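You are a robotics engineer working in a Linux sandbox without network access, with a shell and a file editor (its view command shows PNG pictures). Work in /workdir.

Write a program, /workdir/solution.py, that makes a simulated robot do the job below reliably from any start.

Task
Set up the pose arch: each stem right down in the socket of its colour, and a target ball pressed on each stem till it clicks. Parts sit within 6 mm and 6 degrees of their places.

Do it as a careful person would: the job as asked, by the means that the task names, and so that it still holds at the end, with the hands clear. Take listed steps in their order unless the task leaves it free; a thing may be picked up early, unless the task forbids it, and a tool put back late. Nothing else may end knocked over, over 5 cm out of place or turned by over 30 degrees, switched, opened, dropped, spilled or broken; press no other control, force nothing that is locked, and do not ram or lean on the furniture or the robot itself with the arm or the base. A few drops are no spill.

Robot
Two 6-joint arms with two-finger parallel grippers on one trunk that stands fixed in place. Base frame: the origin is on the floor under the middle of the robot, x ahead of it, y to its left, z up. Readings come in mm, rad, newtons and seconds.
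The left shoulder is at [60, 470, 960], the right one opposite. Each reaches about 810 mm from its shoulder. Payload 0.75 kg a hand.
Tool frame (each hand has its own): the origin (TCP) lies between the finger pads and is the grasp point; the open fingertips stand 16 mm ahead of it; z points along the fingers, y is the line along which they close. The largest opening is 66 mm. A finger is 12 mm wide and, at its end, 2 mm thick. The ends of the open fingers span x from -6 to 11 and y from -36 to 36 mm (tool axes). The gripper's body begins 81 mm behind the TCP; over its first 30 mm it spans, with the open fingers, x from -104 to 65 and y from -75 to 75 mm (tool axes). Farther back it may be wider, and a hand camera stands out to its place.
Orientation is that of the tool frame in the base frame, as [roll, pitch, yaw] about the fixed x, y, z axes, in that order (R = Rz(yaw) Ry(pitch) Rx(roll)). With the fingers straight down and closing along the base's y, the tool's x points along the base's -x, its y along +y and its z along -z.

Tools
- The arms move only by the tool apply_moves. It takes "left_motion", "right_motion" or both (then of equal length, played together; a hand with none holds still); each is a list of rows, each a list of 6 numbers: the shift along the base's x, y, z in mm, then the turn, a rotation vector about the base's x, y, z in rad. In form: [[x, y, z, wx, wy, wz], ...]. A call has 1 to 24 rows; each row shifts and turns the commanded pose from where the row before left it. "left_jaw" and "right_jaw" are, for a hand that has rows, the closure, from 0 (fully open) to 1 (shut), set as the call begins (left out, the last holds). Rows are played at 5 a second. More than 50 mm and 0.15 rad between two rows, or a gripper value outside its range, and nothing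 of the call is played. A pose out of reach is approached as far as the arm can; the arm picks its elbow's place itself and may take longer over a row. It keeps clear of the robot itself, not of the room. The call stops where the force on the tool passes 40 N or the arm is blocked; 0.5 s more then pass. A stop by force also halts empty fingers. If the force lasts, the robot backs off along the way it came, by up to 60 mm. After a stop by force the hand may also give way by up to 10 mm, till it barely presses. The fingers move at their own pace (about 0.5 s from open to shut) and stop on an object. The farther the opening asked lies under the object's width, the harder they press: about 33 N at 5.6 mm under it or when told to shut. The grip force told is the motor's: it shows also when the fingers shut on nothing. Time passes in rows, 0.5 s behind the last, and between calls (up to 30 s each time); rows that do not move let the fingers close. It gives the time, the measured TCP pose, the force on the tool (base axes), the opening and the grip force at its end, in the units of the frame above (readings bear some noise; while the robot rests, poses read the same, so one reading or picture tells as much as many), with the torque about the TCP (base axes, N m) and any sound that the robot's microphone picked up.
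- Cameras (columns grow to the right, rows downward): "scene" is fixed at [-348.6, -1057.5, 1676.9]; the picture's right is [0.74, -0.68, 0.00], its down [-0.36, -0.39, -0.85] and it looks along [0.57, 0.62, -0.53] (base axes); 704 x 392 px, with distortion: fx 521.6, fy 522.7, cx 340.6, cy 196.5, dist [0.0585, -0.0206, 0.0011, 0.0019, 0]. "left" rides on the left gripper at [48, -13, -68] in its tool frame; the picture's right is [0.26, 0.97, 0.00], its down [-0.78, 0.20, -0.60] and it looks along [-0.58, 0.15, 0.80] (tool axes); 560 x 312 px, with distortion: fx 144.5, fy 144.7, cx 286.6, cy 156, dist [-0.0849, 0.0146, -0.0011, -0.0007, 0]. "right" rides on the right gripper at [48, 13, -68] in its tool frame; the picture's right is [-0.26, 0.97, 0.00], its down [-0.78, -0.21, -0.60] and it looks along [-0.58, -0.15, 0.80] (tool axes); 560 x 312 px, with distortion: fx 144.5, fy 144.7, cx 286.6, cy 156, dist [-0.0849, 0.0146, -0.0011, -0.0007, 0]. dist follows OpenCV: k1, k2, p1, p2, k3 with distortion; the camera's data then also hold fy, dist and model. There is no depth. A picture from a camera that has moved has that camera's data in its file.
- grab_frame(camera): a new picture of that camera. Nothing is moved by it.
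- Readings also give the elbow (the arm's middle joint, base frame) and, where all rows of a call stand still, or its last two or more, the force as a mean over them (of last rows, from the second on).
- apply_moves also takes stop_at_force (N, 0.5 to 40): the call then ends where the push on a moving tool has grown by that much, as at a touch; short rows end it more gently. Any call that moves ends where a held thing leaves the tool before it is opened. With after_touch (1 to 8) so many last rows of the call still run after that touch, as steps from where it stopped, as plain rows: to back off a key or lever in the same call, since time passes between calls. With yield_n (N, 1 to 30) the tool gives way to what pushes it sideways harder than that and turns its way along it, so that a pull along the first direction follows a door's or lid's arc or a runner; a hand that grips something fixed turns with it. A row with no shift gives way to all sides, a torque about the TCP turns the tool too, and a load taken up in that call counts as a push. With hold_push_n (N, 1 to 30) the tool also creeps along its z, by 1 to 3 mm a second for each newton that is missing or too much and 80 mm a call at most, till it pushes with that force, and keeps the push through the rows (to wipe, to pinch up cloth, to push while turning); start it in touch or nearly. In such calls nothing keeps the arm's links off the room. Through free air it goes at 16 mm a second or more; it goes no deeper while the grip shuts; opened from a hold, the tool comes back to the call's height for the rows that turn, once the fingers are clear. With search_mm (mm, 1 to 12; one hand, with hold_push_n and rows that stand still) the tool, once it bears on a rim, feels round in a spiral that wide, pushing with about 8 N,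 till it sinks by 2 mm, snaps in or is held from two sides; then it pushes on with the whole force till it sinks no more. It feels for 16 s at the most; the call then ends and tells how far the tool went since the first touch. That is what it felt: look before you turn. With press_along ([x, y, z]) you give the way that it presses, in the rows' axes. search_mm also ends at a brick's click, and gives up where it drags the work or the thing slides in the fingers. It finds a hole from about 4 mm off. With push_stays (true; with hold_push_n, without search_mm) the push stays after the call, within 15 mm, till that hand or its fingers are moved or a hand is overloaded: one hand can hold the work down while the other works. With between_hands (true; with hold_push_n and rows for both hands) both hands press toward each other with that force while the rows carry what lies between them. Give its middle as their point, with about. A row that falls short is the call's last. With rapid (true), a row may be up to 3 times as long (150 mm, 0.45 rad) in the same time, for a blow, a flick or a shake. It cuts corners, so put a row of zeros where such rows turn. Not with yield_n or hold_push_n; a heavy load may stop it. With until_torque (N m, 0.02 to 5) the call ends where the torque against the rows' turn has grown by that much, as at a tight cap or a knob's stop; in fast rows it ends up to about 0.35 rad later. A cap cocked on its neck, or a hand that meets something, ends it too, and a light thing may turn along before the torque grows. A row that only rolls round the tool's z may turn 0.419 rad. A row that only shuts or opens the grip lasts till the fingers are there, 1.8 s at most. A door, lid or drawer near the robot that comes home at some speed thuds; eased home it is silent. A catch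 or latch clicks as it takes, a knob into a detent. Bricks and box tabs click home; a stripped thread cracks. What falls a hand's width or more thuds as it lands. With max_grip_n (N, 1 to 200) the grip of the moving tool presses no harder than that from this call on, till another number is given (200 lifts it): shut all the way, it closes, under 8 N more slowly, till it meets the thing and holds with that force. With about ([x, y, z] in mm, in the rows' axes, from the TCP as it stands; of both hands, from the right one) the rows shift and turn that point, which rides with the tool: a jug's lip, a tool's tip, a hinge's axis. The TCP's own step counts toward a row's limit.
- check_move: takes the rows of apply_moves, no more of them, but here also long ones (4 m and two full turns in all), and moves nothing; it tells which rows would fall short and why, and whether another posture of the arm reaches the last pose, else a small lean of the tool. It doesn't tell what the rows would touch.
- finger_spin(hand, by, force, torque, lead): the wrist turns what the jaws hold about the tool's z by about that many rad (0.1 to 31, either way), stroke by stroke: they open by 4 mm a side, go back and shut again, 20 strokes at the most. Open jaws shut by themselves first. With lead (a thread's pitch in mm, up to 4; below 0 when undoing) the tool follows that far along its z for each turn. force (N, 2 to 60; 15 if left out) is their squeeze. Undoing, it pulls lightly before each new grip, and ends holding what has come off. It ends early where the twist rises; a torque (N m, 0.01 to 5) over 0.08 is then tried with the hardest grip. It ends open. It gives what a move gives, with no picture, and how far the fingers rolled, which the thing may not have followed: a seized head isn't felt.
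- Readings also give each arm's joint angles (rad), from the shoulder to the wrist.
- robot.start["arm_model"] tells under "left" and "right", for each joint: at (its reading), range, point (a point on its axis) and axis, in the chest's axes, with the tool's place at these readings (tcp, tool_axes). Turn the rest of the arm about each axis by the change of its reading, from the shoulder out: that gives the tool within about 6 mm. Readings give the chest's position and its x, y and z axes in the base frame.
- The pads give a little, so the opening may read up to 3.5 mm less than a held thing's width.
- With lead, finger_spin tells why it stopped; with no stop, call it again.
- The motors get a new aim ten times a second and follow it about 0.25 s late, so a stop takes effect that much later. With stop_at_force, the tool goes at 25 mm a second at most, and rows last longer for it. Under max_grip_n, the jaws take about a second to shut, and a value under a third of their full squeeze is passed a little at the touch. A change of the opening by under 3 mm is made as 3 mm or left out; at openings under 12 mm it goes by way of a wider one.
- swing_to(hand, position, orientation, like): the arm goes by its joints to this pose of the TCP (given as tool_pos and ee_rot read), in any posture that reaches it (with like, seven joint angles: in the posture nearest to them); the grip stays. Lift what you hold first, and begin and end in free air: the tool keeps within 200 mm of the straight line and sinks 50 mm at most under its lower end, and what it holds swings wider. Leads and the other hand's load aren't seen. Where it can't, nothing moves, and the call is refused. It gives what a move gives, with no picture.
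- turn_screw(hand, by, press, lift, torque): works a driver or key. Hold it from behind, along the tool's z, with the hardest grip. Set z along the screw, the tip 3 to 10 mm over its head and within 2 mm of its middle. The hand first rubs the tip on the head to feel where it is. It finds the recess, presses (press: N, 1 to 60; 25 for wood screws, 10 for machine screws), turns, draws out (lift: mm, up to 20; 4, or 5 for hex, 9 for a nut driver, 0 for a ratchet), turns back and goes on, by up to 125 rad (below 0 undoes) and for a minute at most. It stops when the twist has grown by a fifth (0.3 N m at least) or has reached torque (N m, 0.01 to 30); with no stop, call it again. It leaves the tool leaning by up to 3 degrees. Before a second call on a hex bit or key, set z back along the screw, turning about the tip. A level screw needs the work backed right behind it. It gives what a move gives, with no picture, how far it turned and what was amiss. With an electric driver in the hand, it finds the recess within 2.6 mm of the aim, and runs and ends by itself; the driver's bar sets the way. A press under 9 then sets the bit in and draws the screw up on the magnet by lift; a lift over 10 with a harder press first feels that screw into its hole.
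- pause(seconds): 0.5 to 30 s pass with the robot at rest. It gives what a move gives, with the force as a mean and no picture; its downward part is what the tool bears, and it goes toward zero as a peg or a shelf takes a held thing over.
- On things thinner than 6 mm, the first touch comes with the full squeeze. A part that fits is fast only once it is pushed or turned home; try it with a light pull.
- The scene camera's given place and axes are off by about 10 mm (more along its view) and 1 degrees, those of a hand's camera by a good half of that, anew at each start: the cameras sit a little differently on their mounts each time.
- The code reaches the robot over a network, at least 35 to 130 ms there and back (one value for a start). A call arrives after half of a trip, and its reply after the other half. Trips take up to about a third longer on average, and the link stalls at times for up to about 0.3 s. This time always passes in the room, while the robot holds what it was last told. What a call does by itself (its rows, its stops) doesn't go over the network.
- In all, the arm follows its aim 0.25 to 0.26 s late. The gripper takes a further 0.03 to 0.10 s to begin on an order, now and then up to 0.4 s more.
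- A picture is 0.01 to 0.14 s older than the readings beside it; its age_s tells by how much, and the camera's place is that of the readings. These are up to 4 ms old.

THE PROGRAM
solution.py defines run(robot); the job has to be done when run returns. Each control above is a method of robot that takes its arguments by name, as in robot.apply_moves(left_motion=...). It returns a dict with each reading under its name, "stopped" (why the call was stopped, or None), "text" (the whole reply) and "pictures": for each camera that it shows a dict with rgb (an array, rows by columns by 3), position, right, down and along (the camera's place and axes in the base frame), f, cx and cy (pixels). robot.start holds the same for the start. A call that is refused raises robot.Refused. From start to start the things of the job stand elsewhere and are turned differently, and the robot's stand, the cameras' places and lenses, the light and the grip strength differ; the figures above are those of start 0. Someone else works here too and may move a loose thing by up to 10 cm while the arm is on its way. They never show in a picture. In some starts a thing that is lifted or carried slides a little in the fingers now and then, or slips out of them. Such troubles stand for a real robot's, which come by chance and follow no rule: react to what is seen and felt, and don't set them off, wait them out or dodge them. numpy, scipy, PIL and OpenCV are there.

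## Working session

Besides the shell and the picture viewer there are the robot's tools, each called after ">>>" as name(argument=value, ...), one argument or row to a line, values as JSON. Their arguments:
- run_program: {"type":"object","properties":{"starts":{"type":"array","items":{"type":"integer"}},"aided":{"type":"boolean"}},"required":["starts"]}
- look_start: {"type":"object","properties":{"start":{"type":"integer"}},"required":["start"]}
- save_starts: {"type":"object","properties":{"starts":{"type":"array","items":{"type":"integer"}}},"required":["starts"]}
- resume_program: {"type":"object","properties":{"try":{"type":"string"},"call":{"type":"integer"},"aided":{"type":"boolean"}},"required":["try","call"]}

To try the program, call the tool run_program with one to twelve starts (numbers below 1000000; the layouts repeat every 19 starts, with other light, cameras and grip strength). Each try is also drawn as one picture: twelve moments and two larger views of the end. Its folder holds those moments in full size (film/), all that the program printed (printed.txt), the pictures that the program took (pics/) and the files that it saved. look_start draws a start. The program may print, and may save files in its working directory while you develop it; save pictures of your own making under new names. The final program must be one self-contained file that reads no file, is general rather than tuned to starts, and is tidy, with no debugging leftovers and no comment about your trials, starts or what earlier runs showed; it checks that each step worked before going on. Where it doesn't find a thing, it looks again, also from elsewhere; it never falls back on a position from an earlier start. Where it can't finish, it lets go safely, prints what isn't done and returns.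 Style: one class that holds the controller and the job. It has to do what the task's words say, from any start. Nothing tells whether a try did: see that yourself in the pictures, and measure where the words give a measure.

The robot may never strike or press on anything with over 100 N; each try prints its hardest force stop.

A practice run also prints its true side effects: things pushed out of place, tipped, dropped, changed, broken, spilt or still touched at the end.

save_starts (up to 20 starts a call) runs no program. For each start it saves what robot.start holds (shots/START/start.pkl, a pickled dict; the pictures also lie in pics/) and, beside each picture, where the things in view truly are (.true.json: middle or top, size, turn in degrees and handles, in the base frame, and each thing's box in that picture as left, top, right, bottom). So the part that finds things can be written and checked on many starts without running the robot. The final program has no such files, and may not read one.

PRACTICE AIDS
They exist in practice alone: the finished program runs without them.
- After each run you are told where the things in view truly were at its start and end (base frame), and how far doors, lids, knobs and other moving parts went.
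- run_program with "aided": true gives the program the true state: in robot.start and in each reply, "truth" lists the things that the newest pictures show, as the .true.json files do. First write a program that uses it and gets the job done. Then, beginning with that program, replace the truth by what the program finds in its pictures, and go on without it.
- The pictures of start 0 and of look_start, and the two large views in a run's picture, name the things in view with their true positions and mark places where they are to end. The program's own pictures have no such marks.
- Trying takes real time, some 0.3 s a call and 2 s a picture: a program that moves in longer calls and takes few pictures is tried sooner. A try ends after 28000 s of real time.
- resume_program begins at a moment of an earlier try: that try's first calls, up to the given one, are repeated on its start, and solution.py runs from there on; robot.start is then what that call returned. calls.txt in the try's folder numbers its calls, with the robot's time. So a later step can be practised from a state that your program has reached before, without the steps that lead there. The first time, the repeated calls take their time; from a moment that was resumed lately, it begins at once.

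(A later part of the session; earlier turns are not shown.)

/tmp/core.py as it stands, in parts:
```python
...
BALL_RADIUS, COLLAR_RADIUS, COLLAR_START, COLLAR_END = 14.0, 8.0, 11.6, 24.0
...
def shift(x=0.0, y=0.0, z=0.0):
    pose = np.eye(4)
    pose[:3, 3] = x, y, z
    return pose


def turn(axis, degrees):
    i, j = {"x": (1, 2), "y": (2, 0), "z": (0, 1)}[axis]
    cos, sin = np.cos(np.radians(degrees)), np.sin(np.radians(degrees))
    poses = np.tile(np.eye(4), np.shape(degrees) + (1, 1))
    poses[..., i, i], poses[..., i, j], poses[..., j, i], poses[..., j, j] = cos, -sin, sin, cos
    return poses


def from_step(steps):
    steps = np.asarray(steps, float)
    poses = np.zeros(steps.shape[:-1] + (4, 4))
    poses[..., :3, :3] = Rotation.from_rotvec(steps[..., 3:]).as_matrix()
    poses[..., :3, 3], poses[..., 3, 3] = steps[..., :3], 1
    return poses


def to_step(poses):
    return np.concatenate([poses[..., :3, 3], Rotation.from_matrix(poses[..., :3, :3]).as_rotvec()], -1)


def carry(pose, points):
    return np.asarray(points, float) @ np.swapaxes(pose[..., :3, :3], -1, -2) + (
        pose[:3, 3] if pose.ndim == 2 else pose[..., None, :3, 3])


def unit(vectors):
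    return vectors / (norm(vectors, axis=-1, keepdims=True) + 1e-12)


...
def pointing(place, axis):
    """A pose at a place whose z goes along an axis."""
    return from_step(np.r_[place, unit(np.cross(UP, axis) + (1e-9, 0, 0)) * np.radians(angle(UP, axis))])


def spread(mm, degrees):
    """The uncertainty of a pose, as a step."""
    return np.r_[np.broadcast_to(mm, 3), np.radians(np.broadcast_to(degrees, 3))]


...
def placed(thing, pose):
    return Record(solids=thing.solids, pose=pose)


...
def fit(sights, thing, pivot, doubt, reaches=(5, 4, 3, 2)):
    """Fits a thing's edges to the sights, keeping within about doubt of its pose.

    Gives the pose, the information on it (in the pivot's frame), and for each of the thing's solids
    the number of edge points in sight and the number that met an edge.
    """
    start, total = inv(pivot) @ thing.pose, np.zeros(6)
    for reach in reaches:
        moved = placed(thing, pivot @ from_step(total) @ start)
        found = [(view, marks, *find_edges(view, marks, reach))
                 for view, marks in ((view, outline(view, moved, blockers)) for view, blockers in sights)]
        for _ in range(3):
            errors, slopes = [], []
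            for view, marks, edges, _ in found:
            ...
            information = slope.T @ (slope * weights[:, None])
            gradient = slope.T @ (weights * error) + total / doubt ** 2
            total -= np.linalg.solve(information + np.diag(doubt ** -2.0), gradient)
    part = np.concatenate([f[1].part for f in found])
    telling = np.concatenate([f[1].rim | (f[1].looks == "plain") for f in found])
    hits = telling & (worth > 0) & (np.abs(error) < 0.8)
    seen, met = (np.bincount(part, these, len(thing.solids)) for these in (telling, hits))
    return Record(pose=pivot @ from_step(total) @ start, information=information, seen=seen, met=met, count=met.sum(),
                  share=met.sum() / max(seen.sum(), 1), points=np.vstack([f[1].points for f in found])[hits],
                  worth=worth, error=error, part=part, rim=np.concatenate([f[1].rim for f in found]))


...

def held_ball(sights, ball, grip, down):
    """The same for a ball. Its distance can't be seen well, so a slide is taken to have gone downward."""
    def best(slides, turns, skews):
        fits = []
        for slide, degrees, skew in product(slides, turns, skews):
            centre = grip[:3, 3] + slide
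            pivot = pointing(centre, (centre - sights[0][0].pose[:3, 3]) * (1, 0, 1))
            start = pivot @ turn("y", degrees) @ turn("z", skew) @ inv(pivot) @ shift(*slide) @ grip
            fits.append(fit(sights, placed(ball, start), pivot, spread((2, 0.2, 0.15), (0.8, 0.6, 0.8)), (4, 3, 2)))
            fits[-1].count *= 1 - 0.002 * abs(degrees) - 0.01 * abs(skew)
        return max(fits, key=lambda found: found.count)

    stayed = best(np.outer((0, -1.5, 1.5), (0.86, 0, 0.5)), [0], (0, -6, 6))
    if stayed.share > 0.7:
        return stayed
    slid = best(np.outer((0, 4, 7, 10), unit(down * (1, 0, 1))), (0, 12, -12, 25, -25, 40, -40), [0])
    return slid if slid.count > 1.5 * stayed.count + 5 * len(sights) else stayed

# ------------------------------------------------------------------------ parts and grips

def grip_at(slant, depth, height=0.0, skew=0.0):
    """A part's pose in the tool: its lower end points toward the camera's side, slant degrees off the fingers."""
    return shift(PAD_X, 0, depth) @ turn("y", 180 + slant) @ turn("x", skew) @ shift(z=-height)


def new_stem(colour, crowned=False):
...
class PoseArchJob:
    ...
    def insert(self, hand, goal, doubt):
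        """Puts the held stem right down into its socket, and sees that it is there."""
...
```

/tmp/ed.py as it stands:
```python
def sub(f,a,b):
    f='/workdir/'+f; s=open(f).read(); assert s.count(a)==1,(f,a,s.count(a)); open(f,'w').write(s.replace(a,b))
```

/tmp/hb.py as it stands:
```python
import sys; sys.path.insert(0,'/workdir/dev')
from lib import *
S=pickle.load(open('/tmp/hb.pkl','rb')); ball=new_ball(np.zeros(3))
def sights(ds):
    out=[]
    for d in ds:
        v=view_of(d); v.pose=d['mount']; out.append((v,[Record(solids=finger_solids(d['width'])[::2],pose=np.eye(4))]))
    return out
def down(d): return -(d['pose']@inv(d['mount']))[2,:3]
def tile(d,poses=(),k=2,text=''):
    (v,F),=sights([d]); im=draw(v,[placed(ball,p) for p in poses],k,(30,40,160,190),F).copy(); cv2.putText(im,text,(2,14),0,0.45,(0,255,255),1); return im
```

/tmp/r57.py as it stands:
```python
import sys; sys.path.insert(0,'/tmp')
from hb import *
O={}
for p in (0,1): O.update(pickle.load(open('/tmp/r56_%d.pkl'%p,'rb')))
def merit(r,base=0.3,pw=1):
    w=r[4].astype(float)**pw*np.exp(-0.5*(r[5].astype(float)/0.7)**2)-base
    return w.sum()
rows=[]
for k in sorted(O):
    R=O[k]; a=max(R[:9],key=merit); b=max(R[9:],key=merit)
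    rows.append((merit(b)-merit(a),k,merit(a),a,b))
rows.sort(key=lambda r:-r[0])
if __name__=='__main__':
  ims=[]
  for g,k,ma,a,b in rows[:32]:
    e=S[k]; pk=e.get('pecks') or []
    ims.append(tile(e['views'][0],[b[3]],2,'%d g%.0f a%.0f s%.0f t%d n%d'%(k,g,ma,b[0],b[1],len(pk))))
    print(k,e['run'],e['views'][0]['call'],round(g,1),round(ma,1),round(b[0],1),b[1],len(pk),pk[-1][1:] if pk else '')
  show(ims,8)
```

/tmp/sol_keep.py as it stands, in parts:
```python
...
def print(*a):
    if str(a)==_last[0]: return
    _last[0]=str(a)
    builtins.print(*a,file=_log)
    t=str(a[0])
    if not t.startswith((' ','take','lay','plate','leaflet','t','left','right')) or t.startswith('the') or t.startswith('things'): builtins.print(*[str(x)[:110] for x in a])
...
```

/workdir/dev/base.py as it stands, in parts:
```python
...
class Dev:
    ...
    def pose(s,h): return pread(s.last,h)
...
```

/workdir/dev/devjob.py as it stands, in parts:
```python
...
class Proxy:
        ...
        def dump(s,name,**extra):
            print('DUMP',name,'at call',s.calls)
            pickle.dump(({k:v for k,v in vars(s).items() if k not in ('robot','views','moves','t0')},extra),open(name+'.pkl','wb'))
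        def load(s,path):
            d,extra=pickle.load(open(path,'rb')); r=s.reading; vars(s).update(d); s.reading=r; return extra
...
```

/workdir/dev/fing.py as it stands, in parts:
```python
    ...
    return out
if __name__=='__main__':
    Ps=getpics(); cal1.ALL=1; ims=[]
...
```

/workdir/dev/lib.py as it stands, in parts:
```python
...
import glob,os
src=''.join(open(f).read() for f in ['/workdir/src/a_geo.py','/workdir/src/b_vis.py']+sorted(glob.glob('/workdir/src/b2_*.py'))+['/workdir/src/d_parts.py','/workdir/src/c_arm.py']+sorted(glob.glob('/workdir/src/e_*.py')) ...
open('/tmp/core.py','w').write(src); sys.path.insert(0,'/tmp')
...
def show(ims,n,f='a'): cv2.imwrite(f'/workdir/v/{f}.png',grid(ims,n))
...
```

View /workdir/v/a.png

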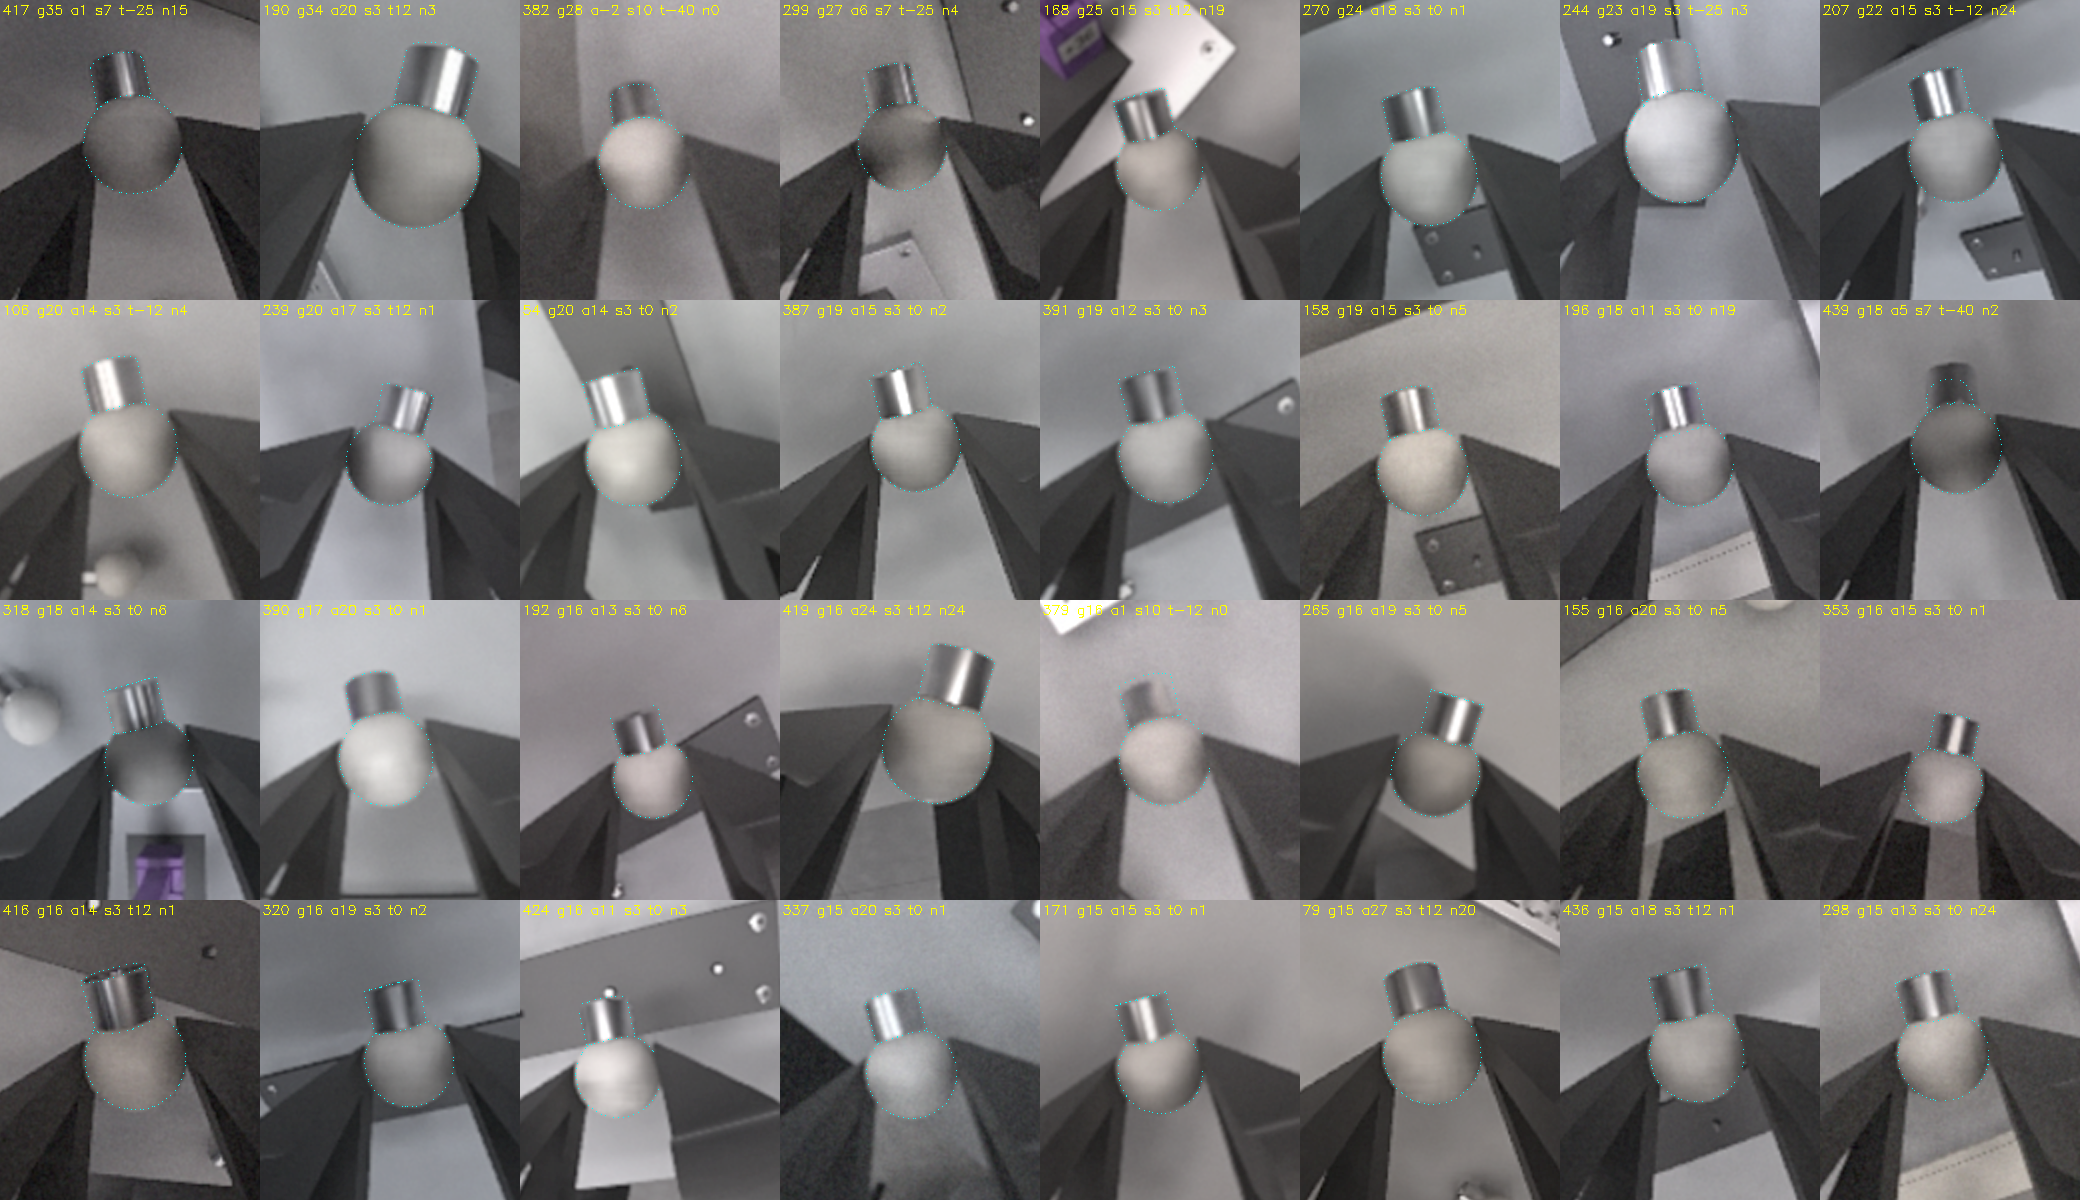

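```bash
cd /workdir; cat > /tmp/r58.py <<'EOF'
import sys; sys.path.insert(0,'/tmp')
from r57 import *
rows=[]
for k in sorted(O):
    R=O[k]; a=max([r for r in R if r[0]<5 and abs(r[1])<13],key=merit); b=max([r for r in R if r[0]>5 or abs(r[1])>13],key=merit)
    rows.append((merit(b)-merit(a),k,merit(a),a,b,max(map(merit,R[:9]))))
rows.sort(key=lambda r:-r[0]); ims=[]
for g,k,ma,a,b,m0 in rows[:24]:
    e=S[k]; pk=e.get('pecks') or []
    ims.append(tile(e['views'][0],[b[3]],2,'%d g%.0f a%.0f s%.0f t%d n%d'%(k,g,ma,b[0],b[1],len(pk))))
    print(k,e['run'],e['views'][0]['call'],'gain',round(g,1),'near',round(ma,1),'stay',round(m0,1),round(b[0],1),b[1],len(pk),pk[-1][1:] if pk else '',b[3][:3,3],'slant %.0f'%(np.degrees(np.arctan2(-e['grip'][0,2],-e['grip'][2,2]))))
show(ims,8)
print(np.percentile([r[5] for r in rows],[0,1,2,5,10,50]))
EOF
python /tmp/r58.py
```

```text
417 039_start5024 621 gain 30.2 near 5.8 stay 1.4 7.0 -25 15 (True, -1.86, 0.32, -0.89) [ 3.74 -0.07 13.61] slant 75
382 039_start5018 791 gain 24.7 near 1.5 stay -1.6 10.0 -40 0  [ 1.47 -0.06 15.95] slant 75
379 039_start5018 508 gain 16.0 near 0.6 stay 0.6 10.0 -12 0  [ 2.28  0.17 16.73] slant 75
299 038_start3014 643 gain 11.1 near 21.7 stay 5.9 7.0 -25 4 (False, -1.07, -2.05, -2.08) [ 2.99 -0.25 12.51] slant 75
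395 039_start5020 983 gain 6.4 near 19.0 stay 19.0 7.0 25 1 (True, -1.32, -0.22, 0.5) [ 0.07  0.29 11.94] slant 50
330 038_start3019 507 gain 5.5 near 21.3 stay 20.0 0.0 -25 24 (False, -1.39, 1.07, 9.53) [ 4.45 -0.05  6.86] slant 75
351 038_start4108 782 gain 5.2 near 7.9 stay 5.3 7.0 12 2 (True, 0.51, -0.03, -1.25) [ 2.21  0.01 13.13] slant 75
324 038_start3018 457 gain 1.6 near 27.8 stay 27.8 0.0 -25 1 (True, 1.31, -0.43, -0.68) [2.98 0.21 7.12] slant 75
439 039_start5027 646 gain 1.5 near 20.9 stay 4.5 7.0 -40 2 (True, -0.49, -0.57, -0.4) [ 1.35 -0.27 13.32] slant 62
244 037_start3005 744 gain 1.1 near 41.1 stay 18.9 3.5 -25 3 (True, 0.75, -1.2, -1.58) [ 1.74 -0.01  9.32] slant 75
352 038_start4108 836 gain 1.1 near 18.0 stay 18.0 7.0 12 1 (True, -0.41, 0.15, -0.42) [ 1.71 -0.12 12.87] slant 75
326 038_start3018 540 gain 1.0 near 16.3 stay 16.3 3.5 -25 9 (True, 1.36, 1.08, -1.68) [ 0.95 -0.22  9.8 ] slant 75
105 033_start386 581 gain 1.0 near 26.8 stay 26.8 0.0 -25 1 (True, -0.54, 0.37, -0.03) [ 3.12 -0.04  7.74] slant 75
247 037_start3006 1314 gain 0.7 near 31.2 stay 31.2 0.0 -40 1 (True, -0.94, -0.69, 0.37) [ 2.29 -0.13  5.75] slant 75
220 036_start587 666 gain 0.6 near 20.6 stay 20.6 7.0 12 2 (True, -1.21, 0.34, -0.64) [ 1.6  -0.33 12.93] slant 62
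381 039_start5018 683 gain 0.6 near 11.6 stay 11.6 10.0 25 7 (True, 3.14, -0.19, -1.39) [ 3.73 -0.18 16.41] slant 75
194 036_start574 1100 gain 0.4 near 27.2 stay 25.9 3.5 -25 1 (True, -2.05, 0.39, -0.14) [ 1.16 -0.17  9.18] slant 75
196 036_start582 627 gain -0.0 near 29.1 stay 10.8 3.5 -25 19 (False, -3.03, 0.58, -85.48) [ 2.86 -0.06  9.83] slant 75
315 038_start3016 652 gain -0.2 near 24.5 stay 17.5 7.0 12 3 (True, 0.51, -0.48, -0.37) [ 1.99 -0.6  12.98] slant 62
334 038_start3019 900 gain -0.4 near 22.0 stay 22.0 0.0 -40 1 (True, -0.07, -0.73, -0.18) [ 2.73 -0.23  8.22] slant 75
322 038_start3017 696 gain -0.5 near 23.8 stay 10.5 7.0 0 5 (True, 0.82, -0.58, 0.45) [ 0.58  0.7  13.08] slant 62
83 032_start385 417 gain -0.7 near 32.2 stay 32.2 0.0 -25 2 (True, -0.54, -0.59, -0.19) [2.56 0.12 5.69] slant 75
26 031_start198 442 gain -1.1 near 28.6 stay 28.6 0.0 -25 1 (True, -0.51, -0.18, -1.4) [3.19 0.5  9.39] slant 75
102 033_start381 683 gain -1.1 near 21.0 stay 7.9 7.0 0 4 (True, -1.45, -0.81, -1.79) [ 0.72 -0.54 12.71] slant 62
[-1.57  4.83  9.08 12.61 15.67 28.18]
```

View /workdir/v/a.png

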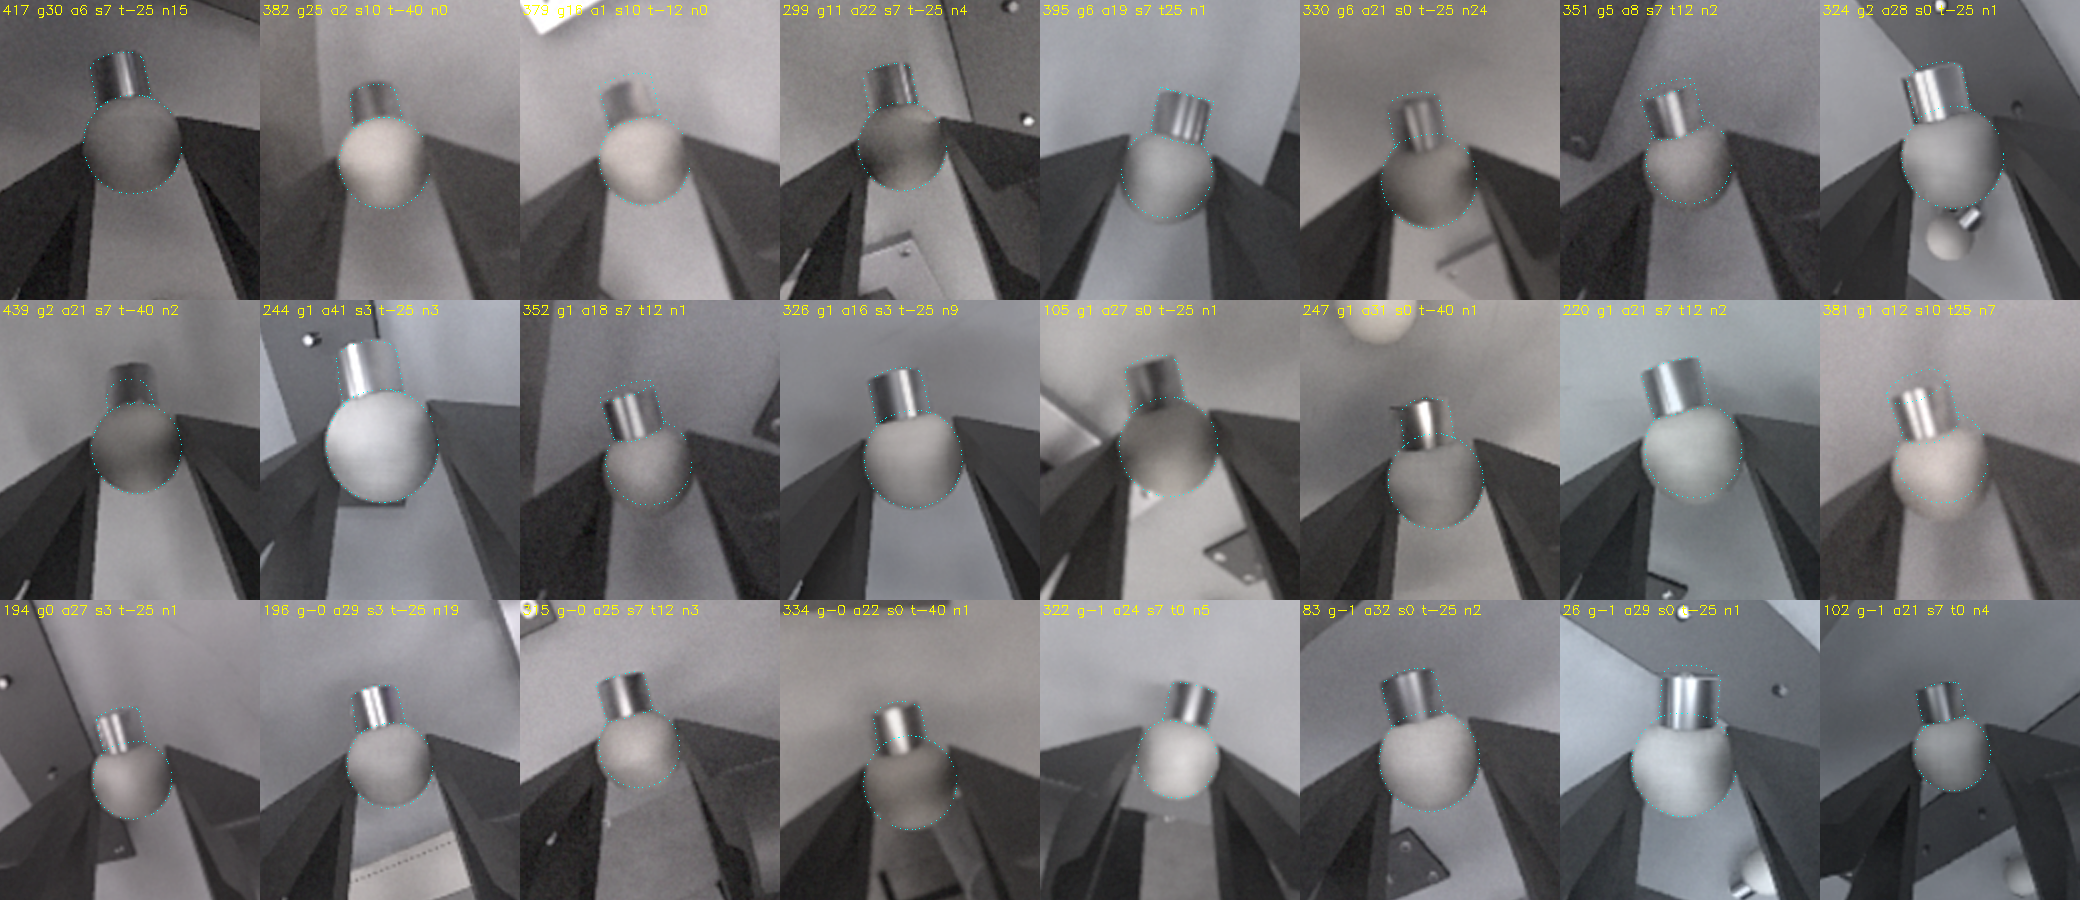

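```bash
cd /workdir; cat > /tmp/r59.py <<'EOF'
import sys; sys.path.insert(0,'/tmp')
from hb import *
def merit(f,n): return (f.worth*np.exp(-0.5*(f.error/0.7)**2)-0.3).sum()/n
def best(s,grip,starts,doubt):
    fits=[]
    for slide,degrees,skew in starts:
        centre=grip[:3,3]+slide; pivot=pointing(centre,(centre-s[0][0].pose[:3,3])*(1,0,1))
        start=pivot@turn('y',degrees)@turn('z',skew)@inv(pivot)@shift(*slide)@grip
        f=fit(s,placed(ball,start),pivot,doubt,(4,3,2)); fits.append((merit(f,len(s)),f.count/len(s),f.pose,degrees,skew,slide))
    return fits
out=[]
for k,e in list(enumerate(S))[int(sys.argv[1])::2]:
    W=e['views']; pk=e.get('pecks')
    if not pk or len(W)<4: continue
    G=W[0]['grip']; s=sights(W[:-1]); eye=s[0][0].pose[:3,3]; los=unit((G[:3,3]-eye)*(1,0,1))
    A=best(s,G,product(np.outer((0,-1.5,1.5),(0.86,0,0.5)),[0],(0,-6,6)),spread((2,0.2,0.15),(0.8,0.6,0.8)))
    a=max(A,key=lambda f:f[0]-0.3*abs(f[4]))
    B=best(s,a[2],product(np.outer((0,3),los),(0,10,-10,-20),[0]),spread((2,0.3,2),(1.5,5,1.5)))
    C=best(s,a[2],product(np.outer((0,),los),(0,7,-7),[0]),spread((2,0.3,0.15),(1.5,4,1.5)))
    D=best(s,a[2],product(np.outer((0,2,-2,4),los),(0,),[0]),spread((2,0.3,2),(1.5,0.6,1.5)))
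    out.append((k,len(pk),pk,W[-1]['grip'],eye,A,B,C,D))
pickle.dump(out,open('/tmp/r59_%s.pkl'%sys.argv[1],'wb'))
EOF
time (OMP_NUM_THREADS=1 python /tmp/r59.py 0 & OMP_NUM_THREADS=1 python /tmp/r59.py 1; wait)
cat > /tmp/r60.py <<'EOF'
import sys; sys.path.insert(0,'/tmp')
from hb import *
O=sorted(sum((pickle.load(open('/tmp/r59_%d.pkl'%p,'rb')) for p in (0,1)),[]),key=lambda o:o[0]); M=np.array([0,0,-COLLAR_END])
X=[]
for k,n,pk,GL,eye,A,B,C,D in O:
    m=carry(GL,M); sg=eye-m; sg=unit(sg-GL[:3,2]*(sg@GL[:3,2])); off=lambda P:-(carry(P,M)-m)@sg
    a=max(A,key=lambda f:f[0]-0.3*abs(f[4]))
    pick=lambda F:max(F,key=lambda f:f[0]-0.5*norm(carry(f[2],M)-carry(a[2],M)))
    b,c,d=pick(B),pick(C),pick(D); cen=lambda P:-(P[:3,3]-a[2][:3,3])@sg
    X.append((k,n,pk[-1][2] if pk[-1][1] else np.nan,off(a[2]),off(b[2])-off(a[2]),cen(b[2]),off(c[2])-off(a[2]),off(d[2])-off(a[2]),b[0]-a[0],a[0],S[k]['views'][0]['hand']=='left'))
X=np.array(X)
if __name__=='__main__':
  ok=~np.isnan(X[:,2])&(X[:,1]<=12); t=X[:,2]+0.5; t=t+0.6*np.sign(t)*(X[:,1]>2); print(ok.sum(),len(X))
  def rep(name,r): print(name,'mean %.2f sd %.2f'%(r.mean(),r.std()),np.percentile(np.abs(r-r.mean()),[50,90,97,100]),(np.abs(r-r.mean())>2).sum())
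  rep('as run',t[ok]); y=(t-X[:,3])[ok]; rep('a',y)
  for cols in ([4],[4,5],[6],[7],[6,7],[4,5,6,7]):
    F=np.c_[np.ones(ok.sum()),X[ok][:,cols]]; w=np.linalg.lstsq(F,y,rcond=None)[0]; rep(str(cols)+str(w),y-F@w)
  print(X[X[:,1]>12])
EOF
python /tmp/r60.py
```

```text
336 356
as run mean 0.41 sd 1.33 [0.72 2.34 3.27 4.31] 47
a mean 0.37 sd 1.31 [0.77 2.14 3.17 4.34] 46
[4][-0.13  0.43] mean -0.00 sd 1.07 [0.71 1.76 2.45 3.52] 24
[4, 5][-0.32  0.35  0.25] mean 0.00 sd 1.05 [0.7  1.64 2.32 3.22] 20
[6][0.31 0.26] mean -0.00 sd 1.26 [0.76 2.03 2.87 4.18] 36
[7][-0.35  0.62] mean -0.00 sd 1.13 [0.71 1.87 2.53 3.45] 28
[6, 7][-0.33  0.14  0.58] mean 0.00 sd 1.11 [0.75 1.82 2.48 3.17] 27
[4, 5, 6, 7][-0.33  0.32  0.02 -0.01  0.26] mean 0.00 sd 1.04 [0.7  1.7  2.26 3.2 ] 20
[[ 53.    24.      nan   0.11  -0.41  -0.43  -0.05  -0.42   1.56  34.75   0.  ]
 [ 63.    21.     2.22   0.28   4.06   4.02  -3.24   3.91  12.48  14.52   0.  ]
 [ 76.    24.      nan   0.09  -0.82   3.33  -4.78   3.73  12.79  15.47   0.  ]
 [ 79.    20.    -2.49   0.32  -0.02   0.9    0.18   0.57   3.11  41.52   0.  ]
 [ 80.    22.     3.45   0.04   2.02   1.78   3.14   2.27  13.95  23.85   0.  ]
 [ 94.    17.    -0.59   0.02  -1.35   1.89   1.63   2.04   8.05  25.38   0.  ]
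 [163.    24.      nan   0.04   5.61   3.93  -0.04   3.49  15.53  15.52   1.  ]
 [168.    19.    -0.11  -0.31  -4.32   1.44  -6.71   3.3   13.63  18.19   0.  ]
 [196.    19.      nan  -0.79  11.8    3.75   5.4    2.6   19.71  19.86   0.  ]
 [207.    24.      nan   0.44   6.41   2.81   6.12   2.97  14.69  21.07   0.  ]
 [240.    20.     1.91   0.12   6.34   0.5    6.33   1.25  14.77  35.84   0.  ]
 [298.    24.     2.53   0.2    5.71   3.5    2.87   3.84  17.08  23.1    0.  ]
 [330.    24.      nan   0.04  -1.42   1.26   0.14   0.     2.4   26.     0.  ]
 [349.    16.     1.43   0.22   5.08   3.38   0.32   2.85   9.12  16.75   0.  ]
 [385.    17.    -3.32  -0.3   -2.16   2.5   -4.57   3.31  13.33  21.28   0.  ]
 [392.    24.     2.55   0.3    2.84   3.49   0.05   3.64  13.28  19.21   0.  ]
 [417.    15.    -1.86 -14.67  11.54   3.81   5.39   3.17  17.54   1.11   0.  ]
 [419.    24.    -2.16   0.47  -0.65   1.09  -0.41   0.32   8.34  31.4    1.  ]
 [427.    24.      nan   0.11   4.57   2.04   2.44   2.57   5.57  30.22   0.  ]]
real	4m11.834s
user	7m50.251s
sys	0m1.070s
```

```bash
cd /workdir; cat > /tmp/e5.py <<'EOF'
import sys,re; sys.path.insert(0,'/tmp')
from ed import sub
sub('src/b_vis.py',"""points=np.vstack([f[1].points for f in found])[hits],
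                  worth=worth, error=error, part=part, rim=np.concatenate([f[1].rim for f in found]))""","""points=np.vstack([f[1].points for f in found])[hits],
                  support=(worth * np.exp(-error ** 2) - 0.3).sum() / len(sights))""")
sub('src/b_vis.py',"""    Gives the pose, the information on it (in the pivot's frame), and for each of the thing's solids
    the number of edge points in sight and the number that met an edge.
""","""    Gives the pose, the information on it (in the pivot's frame), for each of the thing's solids the number of
    edge points in sight and the number that met an edge, and the support that strong edges give to the pose.
""")
s=open('/workdir/src/b2_ball.py').read()
i=s.index('def held_ball')
s=s[:i]+'''def held_ball(sights, ball, grip, down):
    """The same for a ball. Its distance can't be seen well; a slide takes it and its collar downward."""
    def best(start, slides, turns, skews, doubt):
        fits = []
        for slide, degrees, skew in product(slides, turns, skews):
            centre = start[:3, 3] + slide
            pivot = pointing(centre, (centre - eye) * (1, 0, 1))
            pose = pivot @ turn("y", degrees) @ turn("z", skew) @ inv(pivot) @ shift(*slide) @ start
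            fits.append(fit(sights, placed(ball, pose), pivot, doubt, (4, 3, 2)))
            fits[-1].support -= 0.3 * abs(skew) + 0.5 * norm(carry(fits[-1].pose, mouth) - carry(start, mouth))
        return max(fits, key=lambda found: found.support)

    eye, mouth, down = sights[0][0].pose[:3, 3], (0, 0, -COLLAR_END), unit(down * (1, 0, 1))
    away, drooping = unit((grip[:3, 3] - eye) * (1, 0, 1)), np.sign(np.cross(down, grip[:3, 2])[1])
    tight, loose = spread((2, 0.2, 0.15), (0.8, 0.6, 0.8)), spread((2, 0.3, 2), (1.5, 5, 1.5))
    stayed = best(grip, np.outer((0, -1.5, 1.5), np.cross((0, 1, 0), away)), [0], (0, -6, 6), tight)
    crept = best(stayed.pose, np.outer((0, 3), away), (0, 10, -10, -20), [0], loose)
    slid = best(grip, np.outer((7, 10), down), drooping * np.array([0, 12, 25, 40]), [0], tight)
    stayed.gain = slid.gain = slid.support - max(stayed.support, crept.support)  # DBG
    if slid.support > max(stayed.support, crept.support) + 0:
        return slid
    if len(sights) > 1:
        stayed.pose = stayed.pose @ from_step(to_step(inv(stayed.pose) @ crept.pose) / 2)
    return stayed
'''
open('/workdir/src/b2_ball.py','w').write(s)
EOF
python /tmp/e5.py; cat > /tmp/r61.py <<'EOF'
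import sys; sys.path.insert(0,'/tmp')
from hb import *
out=[]
for k,e in list(enumerate(S))[int(sys.argv[1])::2]:
    W=e['views']; f=held_ball(sights(W[:1]),ball,W[0]['grip'],down(W[0])); g=None
    if len(W)==5: g=held_ball(sights(W[2:4]),ball,f.pose if f.share>0.35 else W[0]['grip'],down(W[2]))
    out.append((k,f.gain,f.share,f.pose,g and g.gain,g and g.share,g and g.pose))
pickle.dump(out,open('/tmp/r61_%s.pkl'%sys.argv[1],'wb'))
EOF
python -c "import sys; sys.path.insert(0,'/workdir/dev'); import lib"; sed -i 's#^open(./tmp/core.py.,.w.).write(src)#os.path.exists("/tmp/core.py") and open("/tmp/core.py").read()==src or open("/tmp/core.py","w").write(src)#' dev/lib.py
time (OMP_NUM_THREADS=1 python /tmp/r61.py 0 & OMP_NUM_THREADS=1 python /tmp/r61.py 1; wait)
cat > /tmp/r62.py <<'EOF'
import sys; sys.path.insert(0,'/tmp')
from hb import *
O=sorted(sum((pickle.load(open('/tmp/r61_%d.pkl'%p,'rb')) for p in (0,1)),[]),key=lambda o:o[0]); M=np.array([0,0,-COLLAR_END])
print('first',[(o[0],round(o[1],1),round(o[2],2)) for o in sorted(O,key=lambda o:-o[1])[:14]])
print('second',[(o[0],round(o[4],1),round(o[5],2)) for o in sorted([o for o in O if o[4] is not None],key=lambda o:-o[4])[:12]])
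r=[];r0=[]
for k,_,_,_,gain,share,P in O:
    e=S[k]; pk=e.get('pecks')
    if P is None or not pk or not pk[-1][1] or len(pk)>12: continue
    GL=e['views'][-1]['grip']; eye=e['views'][0]['mount'][:3,3]
    m=carry(GL,M); sg=eye-m; sg=unit(sg-GL[:3,2]*(sg@GL[:3,2])); t=pk[-1][2]+0.5; t+=0.6*np.sign(t)*(len(pk)>2)
    ac=np.cross(sg,GL[:3,2]); r.append((t+(carry(P,M)-m)@sg,pk[-1][3]+(carry(P,M)-m)@ac)); r0.append((t,pk[-1][3]))
for x in (np.array(r0),np.array(r)): print(len(x),x.mean(0),x.std(0),(np.abs(x[:,0]-x[:,0].mean())>2).sum())
EOF
python /tmp/r62.py
```

```text
first [(382, np.float64(13.3), np.float64(0.68)), (379, np.float64(10.7), np.float64(0.54)), (417, np.float64(9.9), np.float64(0.82)), (115, np.float64(-0.9), np.float64(0.55)), (299, np.float64(-2.0), np.float64(0.46)), (322, np.float64(-6.7), np.float64(0.51)), (203, np.float64(-7.0), np.float64(0.63)), (360, np.float64(-7.2), np.float64(0.8)), (102, np.float64(-8.5), np.float64(0.48)), (34, np.float64(-8.6), np.float64(0.69)), (130, np.float64(-8.6), np.float64(0.69)), (113, np.float64(-10.2), np.float64(0.63)), (93, np.float64(-10.8), np.float64(0.53)), (353, np.float64(-10.9), np.float64(0.58))]
second [(177, np.float64(-0.8), np.float64(0.4)), (353, np.float64(-23.2), np.float64(0.7)), (299, np.float64(-26.1), np.float64(0.51)), (351, np.float64(-30.2), np.float64(0.65)), (103, np.float64(-30.3), np.float64(0.62)), (188, np.float64(-30.4), np.float64(0.62)), (83, np.float64(-30.7), np.float64(0.82)), (182, np.float64(-30.8), np.float64(0.7)), (169, np.float64(-30.9), np.float64(0.52)), (323, np.float64(-31.0), np.float64(0.81)), (248, np.float64(-31.6), np.float64(0.78)), (167, np.float64(-31.7), np.float64(0.67))]
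331 [ 0.42 -0.09] [1.32 0.63] 46
331 [-0.2  -0.06] [1.13 0.66] 27
real	3m30.806s
user	6m41.152s
sys	0m6.299s
```

```bash
cd /workdir; cat > /tmp/r63.py <<'EOF'
import sys; sys.path.insert(0,'/tmp')
from hb import *
O={o[0]:o for o in sum((pickle.load(open('/tmp/r61_%d.pkl'%p,'rb')) for p in (0,1)),[])}
ims=[]
for k in (177,115,299):
    e=S[k]; print(k,e['run'],[d['call'] for d in e['views']],e.get('pecks'),down(e['views'][-1]))
    for j in range(5):
        d=e['views'][min(j,len(e['views'])-1)]; ims.append(tile(d,[O[k][3] if j<2 or O[k][6] is None else O[k][6]],3,'%d %d'%(k,d['call'])))
show(ims,5)
EOF
python /tmp/r63.py
```

```text
177 036_start571 [617, 622, 624, 626, 629] [(652, False, -1.19, -1.66, -71.56), (707, False, -1.51, -1.09, 6.76), (714, False, 0.45, -0.65, 6.8), (722, False, -0.63, 0.64, 6.53), (728, False, -2.44, 0.23, 6.68), (740, True, 0.64, 0.53, -2.54)] [ 0.84 -0.51  0.19]
115 033_start389 [815, 818, 820, 822, 825] [(831, False, 0.03, 2.12, 8.42), (838, False, -2.3, -1.85, 8.55), (843, False, -1.1, 1.24, 8.49), (849, False, -0.61, -1.05, 8.48), (854, False, 0.17, 0.51, 8.35), (860, False, -1.57, 0.05, 8.36), (866, False, 0.4, -0.76, 8.41), (873, False, -2.29, -1.16, 8.28), (878, False, -2.93, 0.35, 8.51), (889, True, 1.8, 0.59, -0.81)] [0.83 0.54 0.12]
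299 038_start3014 [643, 648, 650, 652, 655] [(662, False, -0.76, 0.94, 9.52), (669, False, -1.03, 0.98, 9.47), (678, False, 0.24, -0.36, 9.54), (697, False, -1.07, -2.05, -2.08)] [ 0.92 -0.4  -0.  ]
```

View /workdir/v/a.png

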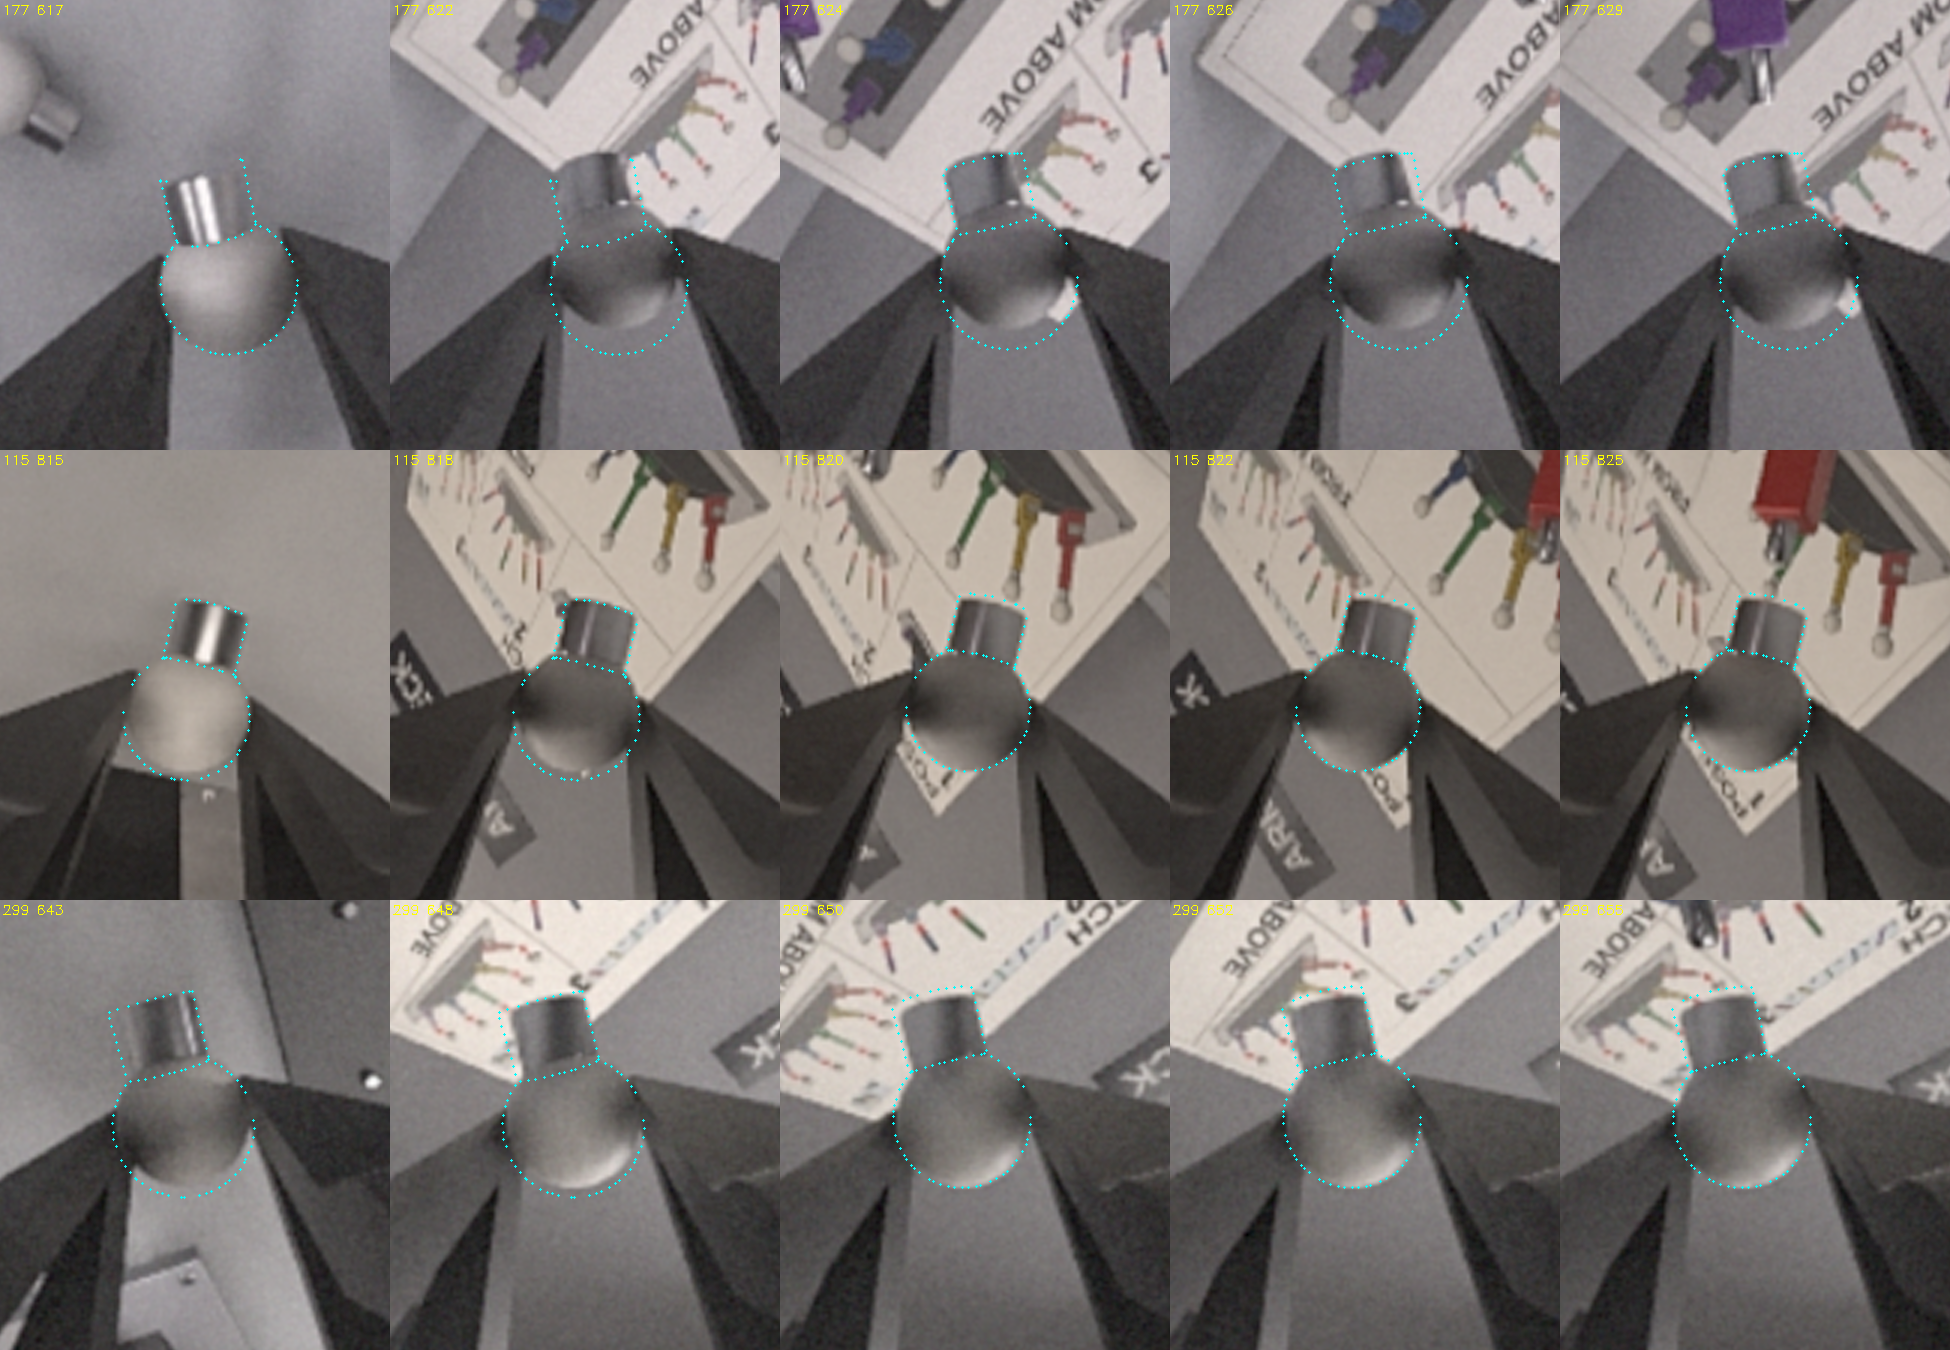

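```bash
cd /workdir; cat > /tmp/r64.py <<'EOF'
import sys; sys.path.insert(0,'/tmp')
from r60 import *
for r in X[np.argsort(-np.abs(X[:,4]))][:36]: print(int(r[0]),'n',int(r[1]),'t %.1f a %.1f crept %.1f centre %.1f gain %.1f stay %.1f'%(r[2],r[3],r[4],r[5],r[8],r[9]))
EOF
python /tmp/r64.py
```

```text
196 n 19 t nan a -0.8 crept 11.8 centre 3.8 gain 19.7 stay 19.9
417 n 15 t -1.9 a -14.7 crept 11.5 centre 3.8 gain 17.5 stay 1.1
299 n 4 t nan a 0.0 crept 11.4 centre 5.6 gain 26.3 stay 11.9
228 n 5 t 1.8 a 0.1 crept 7.9 centre 2.5 gain 15.1 stay 18.9
106 n 4 t -0.3 a 0.0 crept 7.8 centre 2.5 gain 13.5 stay 14.3
326 n 9 t 1.4 a 0.4 crept 7.8 centre 1.8 gain 12.3 stay 22.3
370 n 9 t 3.6 a -0.0 crept 7.6 centre 3.4 gain 15.7 stay 13.5
207 n 24 t nan a 0.4 crept 6.4 centre 2.8 gain 14.7 stay 21.1
240 n 20 t 1.9 a 0.1 crept 6.3 centre 0.5 gain 14.8 stay 35.8
54 n 2 t -0.4 a -3.0 crept 6.2 centre 3.2 gain 17.5 stay 15.4
47 n 2 t 1.6 a 0.2 crept 6.1 centre 2.0 gain 0.6 stay 32.2
185 n 1 t -1.0 a -0.1 crept 6.1 centre 0.4 gain 6.7 stay 32.5
193 n 10 t 2.0 a -0.0 crept 5.9 centre 4.1 gain 17.8 stay 14.0
1 n 6 t -0.1 a 0.1 crept 5.9 centre 3.0 gain 4.4 stay 26.1
298 n 24 t 2.5 a 0.2 crept 5.7 centre 3.5 gain 17.1 stay 23.1
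402 n 8 t 1.9 a 0.2 crept 5.6 centre 1.3 gain 8.3 stay 32.3
163 n 24 t nan a 0.0 crept 5.6 centre 3.9 gain 15.5 stay 15.5
302 n 1 t -0.4 a -0.3 crept 5.2 centre 0.5 gain 11.2 stay 26.8
349 n 16 t 1.4 a 0.2 crept 5.1 centre 3.4 gain 9.1 stay 16.7
243 n 3 t 2.0 a 0.3 crept 4.9 centre 1.8 gain 14.2 stay 28.1
265 n 5 t 1.7 a 0.3 crept 4.6 centre 2.7 gain 9.1 stay 17.4
427 n 24 t nan a 0.1 crept 4.6 centre 2.0 gain 5.6 stay 30.2
203 n 9 t 2.8 a 0.4 crept 4.5 centre 2.5 gain 10.4 stay 29.0
351 n 2 t 0.5 a 0.3 crept 4.3 centre 3.5 gain 15.1 stay 10.6
169 n 10 t 2.3 a 0.1 crept 4.3 centre 3.0 gain 11.8 stay 12.1
168 n 19 t -0.1 a -0.3 crept -4.3 centre 1.4 gain 13.6 stay 18.2
345 n 2 t 0.6 a 0.4 crept 4.2 centre 1.8 gain 6.4 stay 24.8
322 n 5 t 0.8 a 0.0 crept 4.2 centre 3.6 gain 14.1 stay 15.9
62 n 11 t 2.7 a 0.3 crept 4.2 centre 2.0 gain 12.9 stay 27.4
178 n 5 t 0.6 a 0.2 crept 4.2 centre 4.0 gain 18.3 stay 12.3
429 n 7 t 1.3 a 0.1 crept 4.1 centre 2.9 gain 13.2 stay 20.1
63 n 21 t 2.2 a 0.3 crept 4.1 centre 4.0 gain 12.5 stay 14.5
136 n 2 t 0.9 a 0.2 crept 4.0 centre 2.4 gain 3.7 stay 32.3
82 n 11 t 0.4 a -0.4 crept 3.9 centre 1.9 gain 6.6 stay 26.8
250 n 1 t -0.6 a 0.1 crept 3.8 centre 0.7 gain 4.3 stay 21.5
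103 n 2 t 0.5 a 0.3 crept 3.7 centre 2.9 gain 6.8 stay 20.4
```

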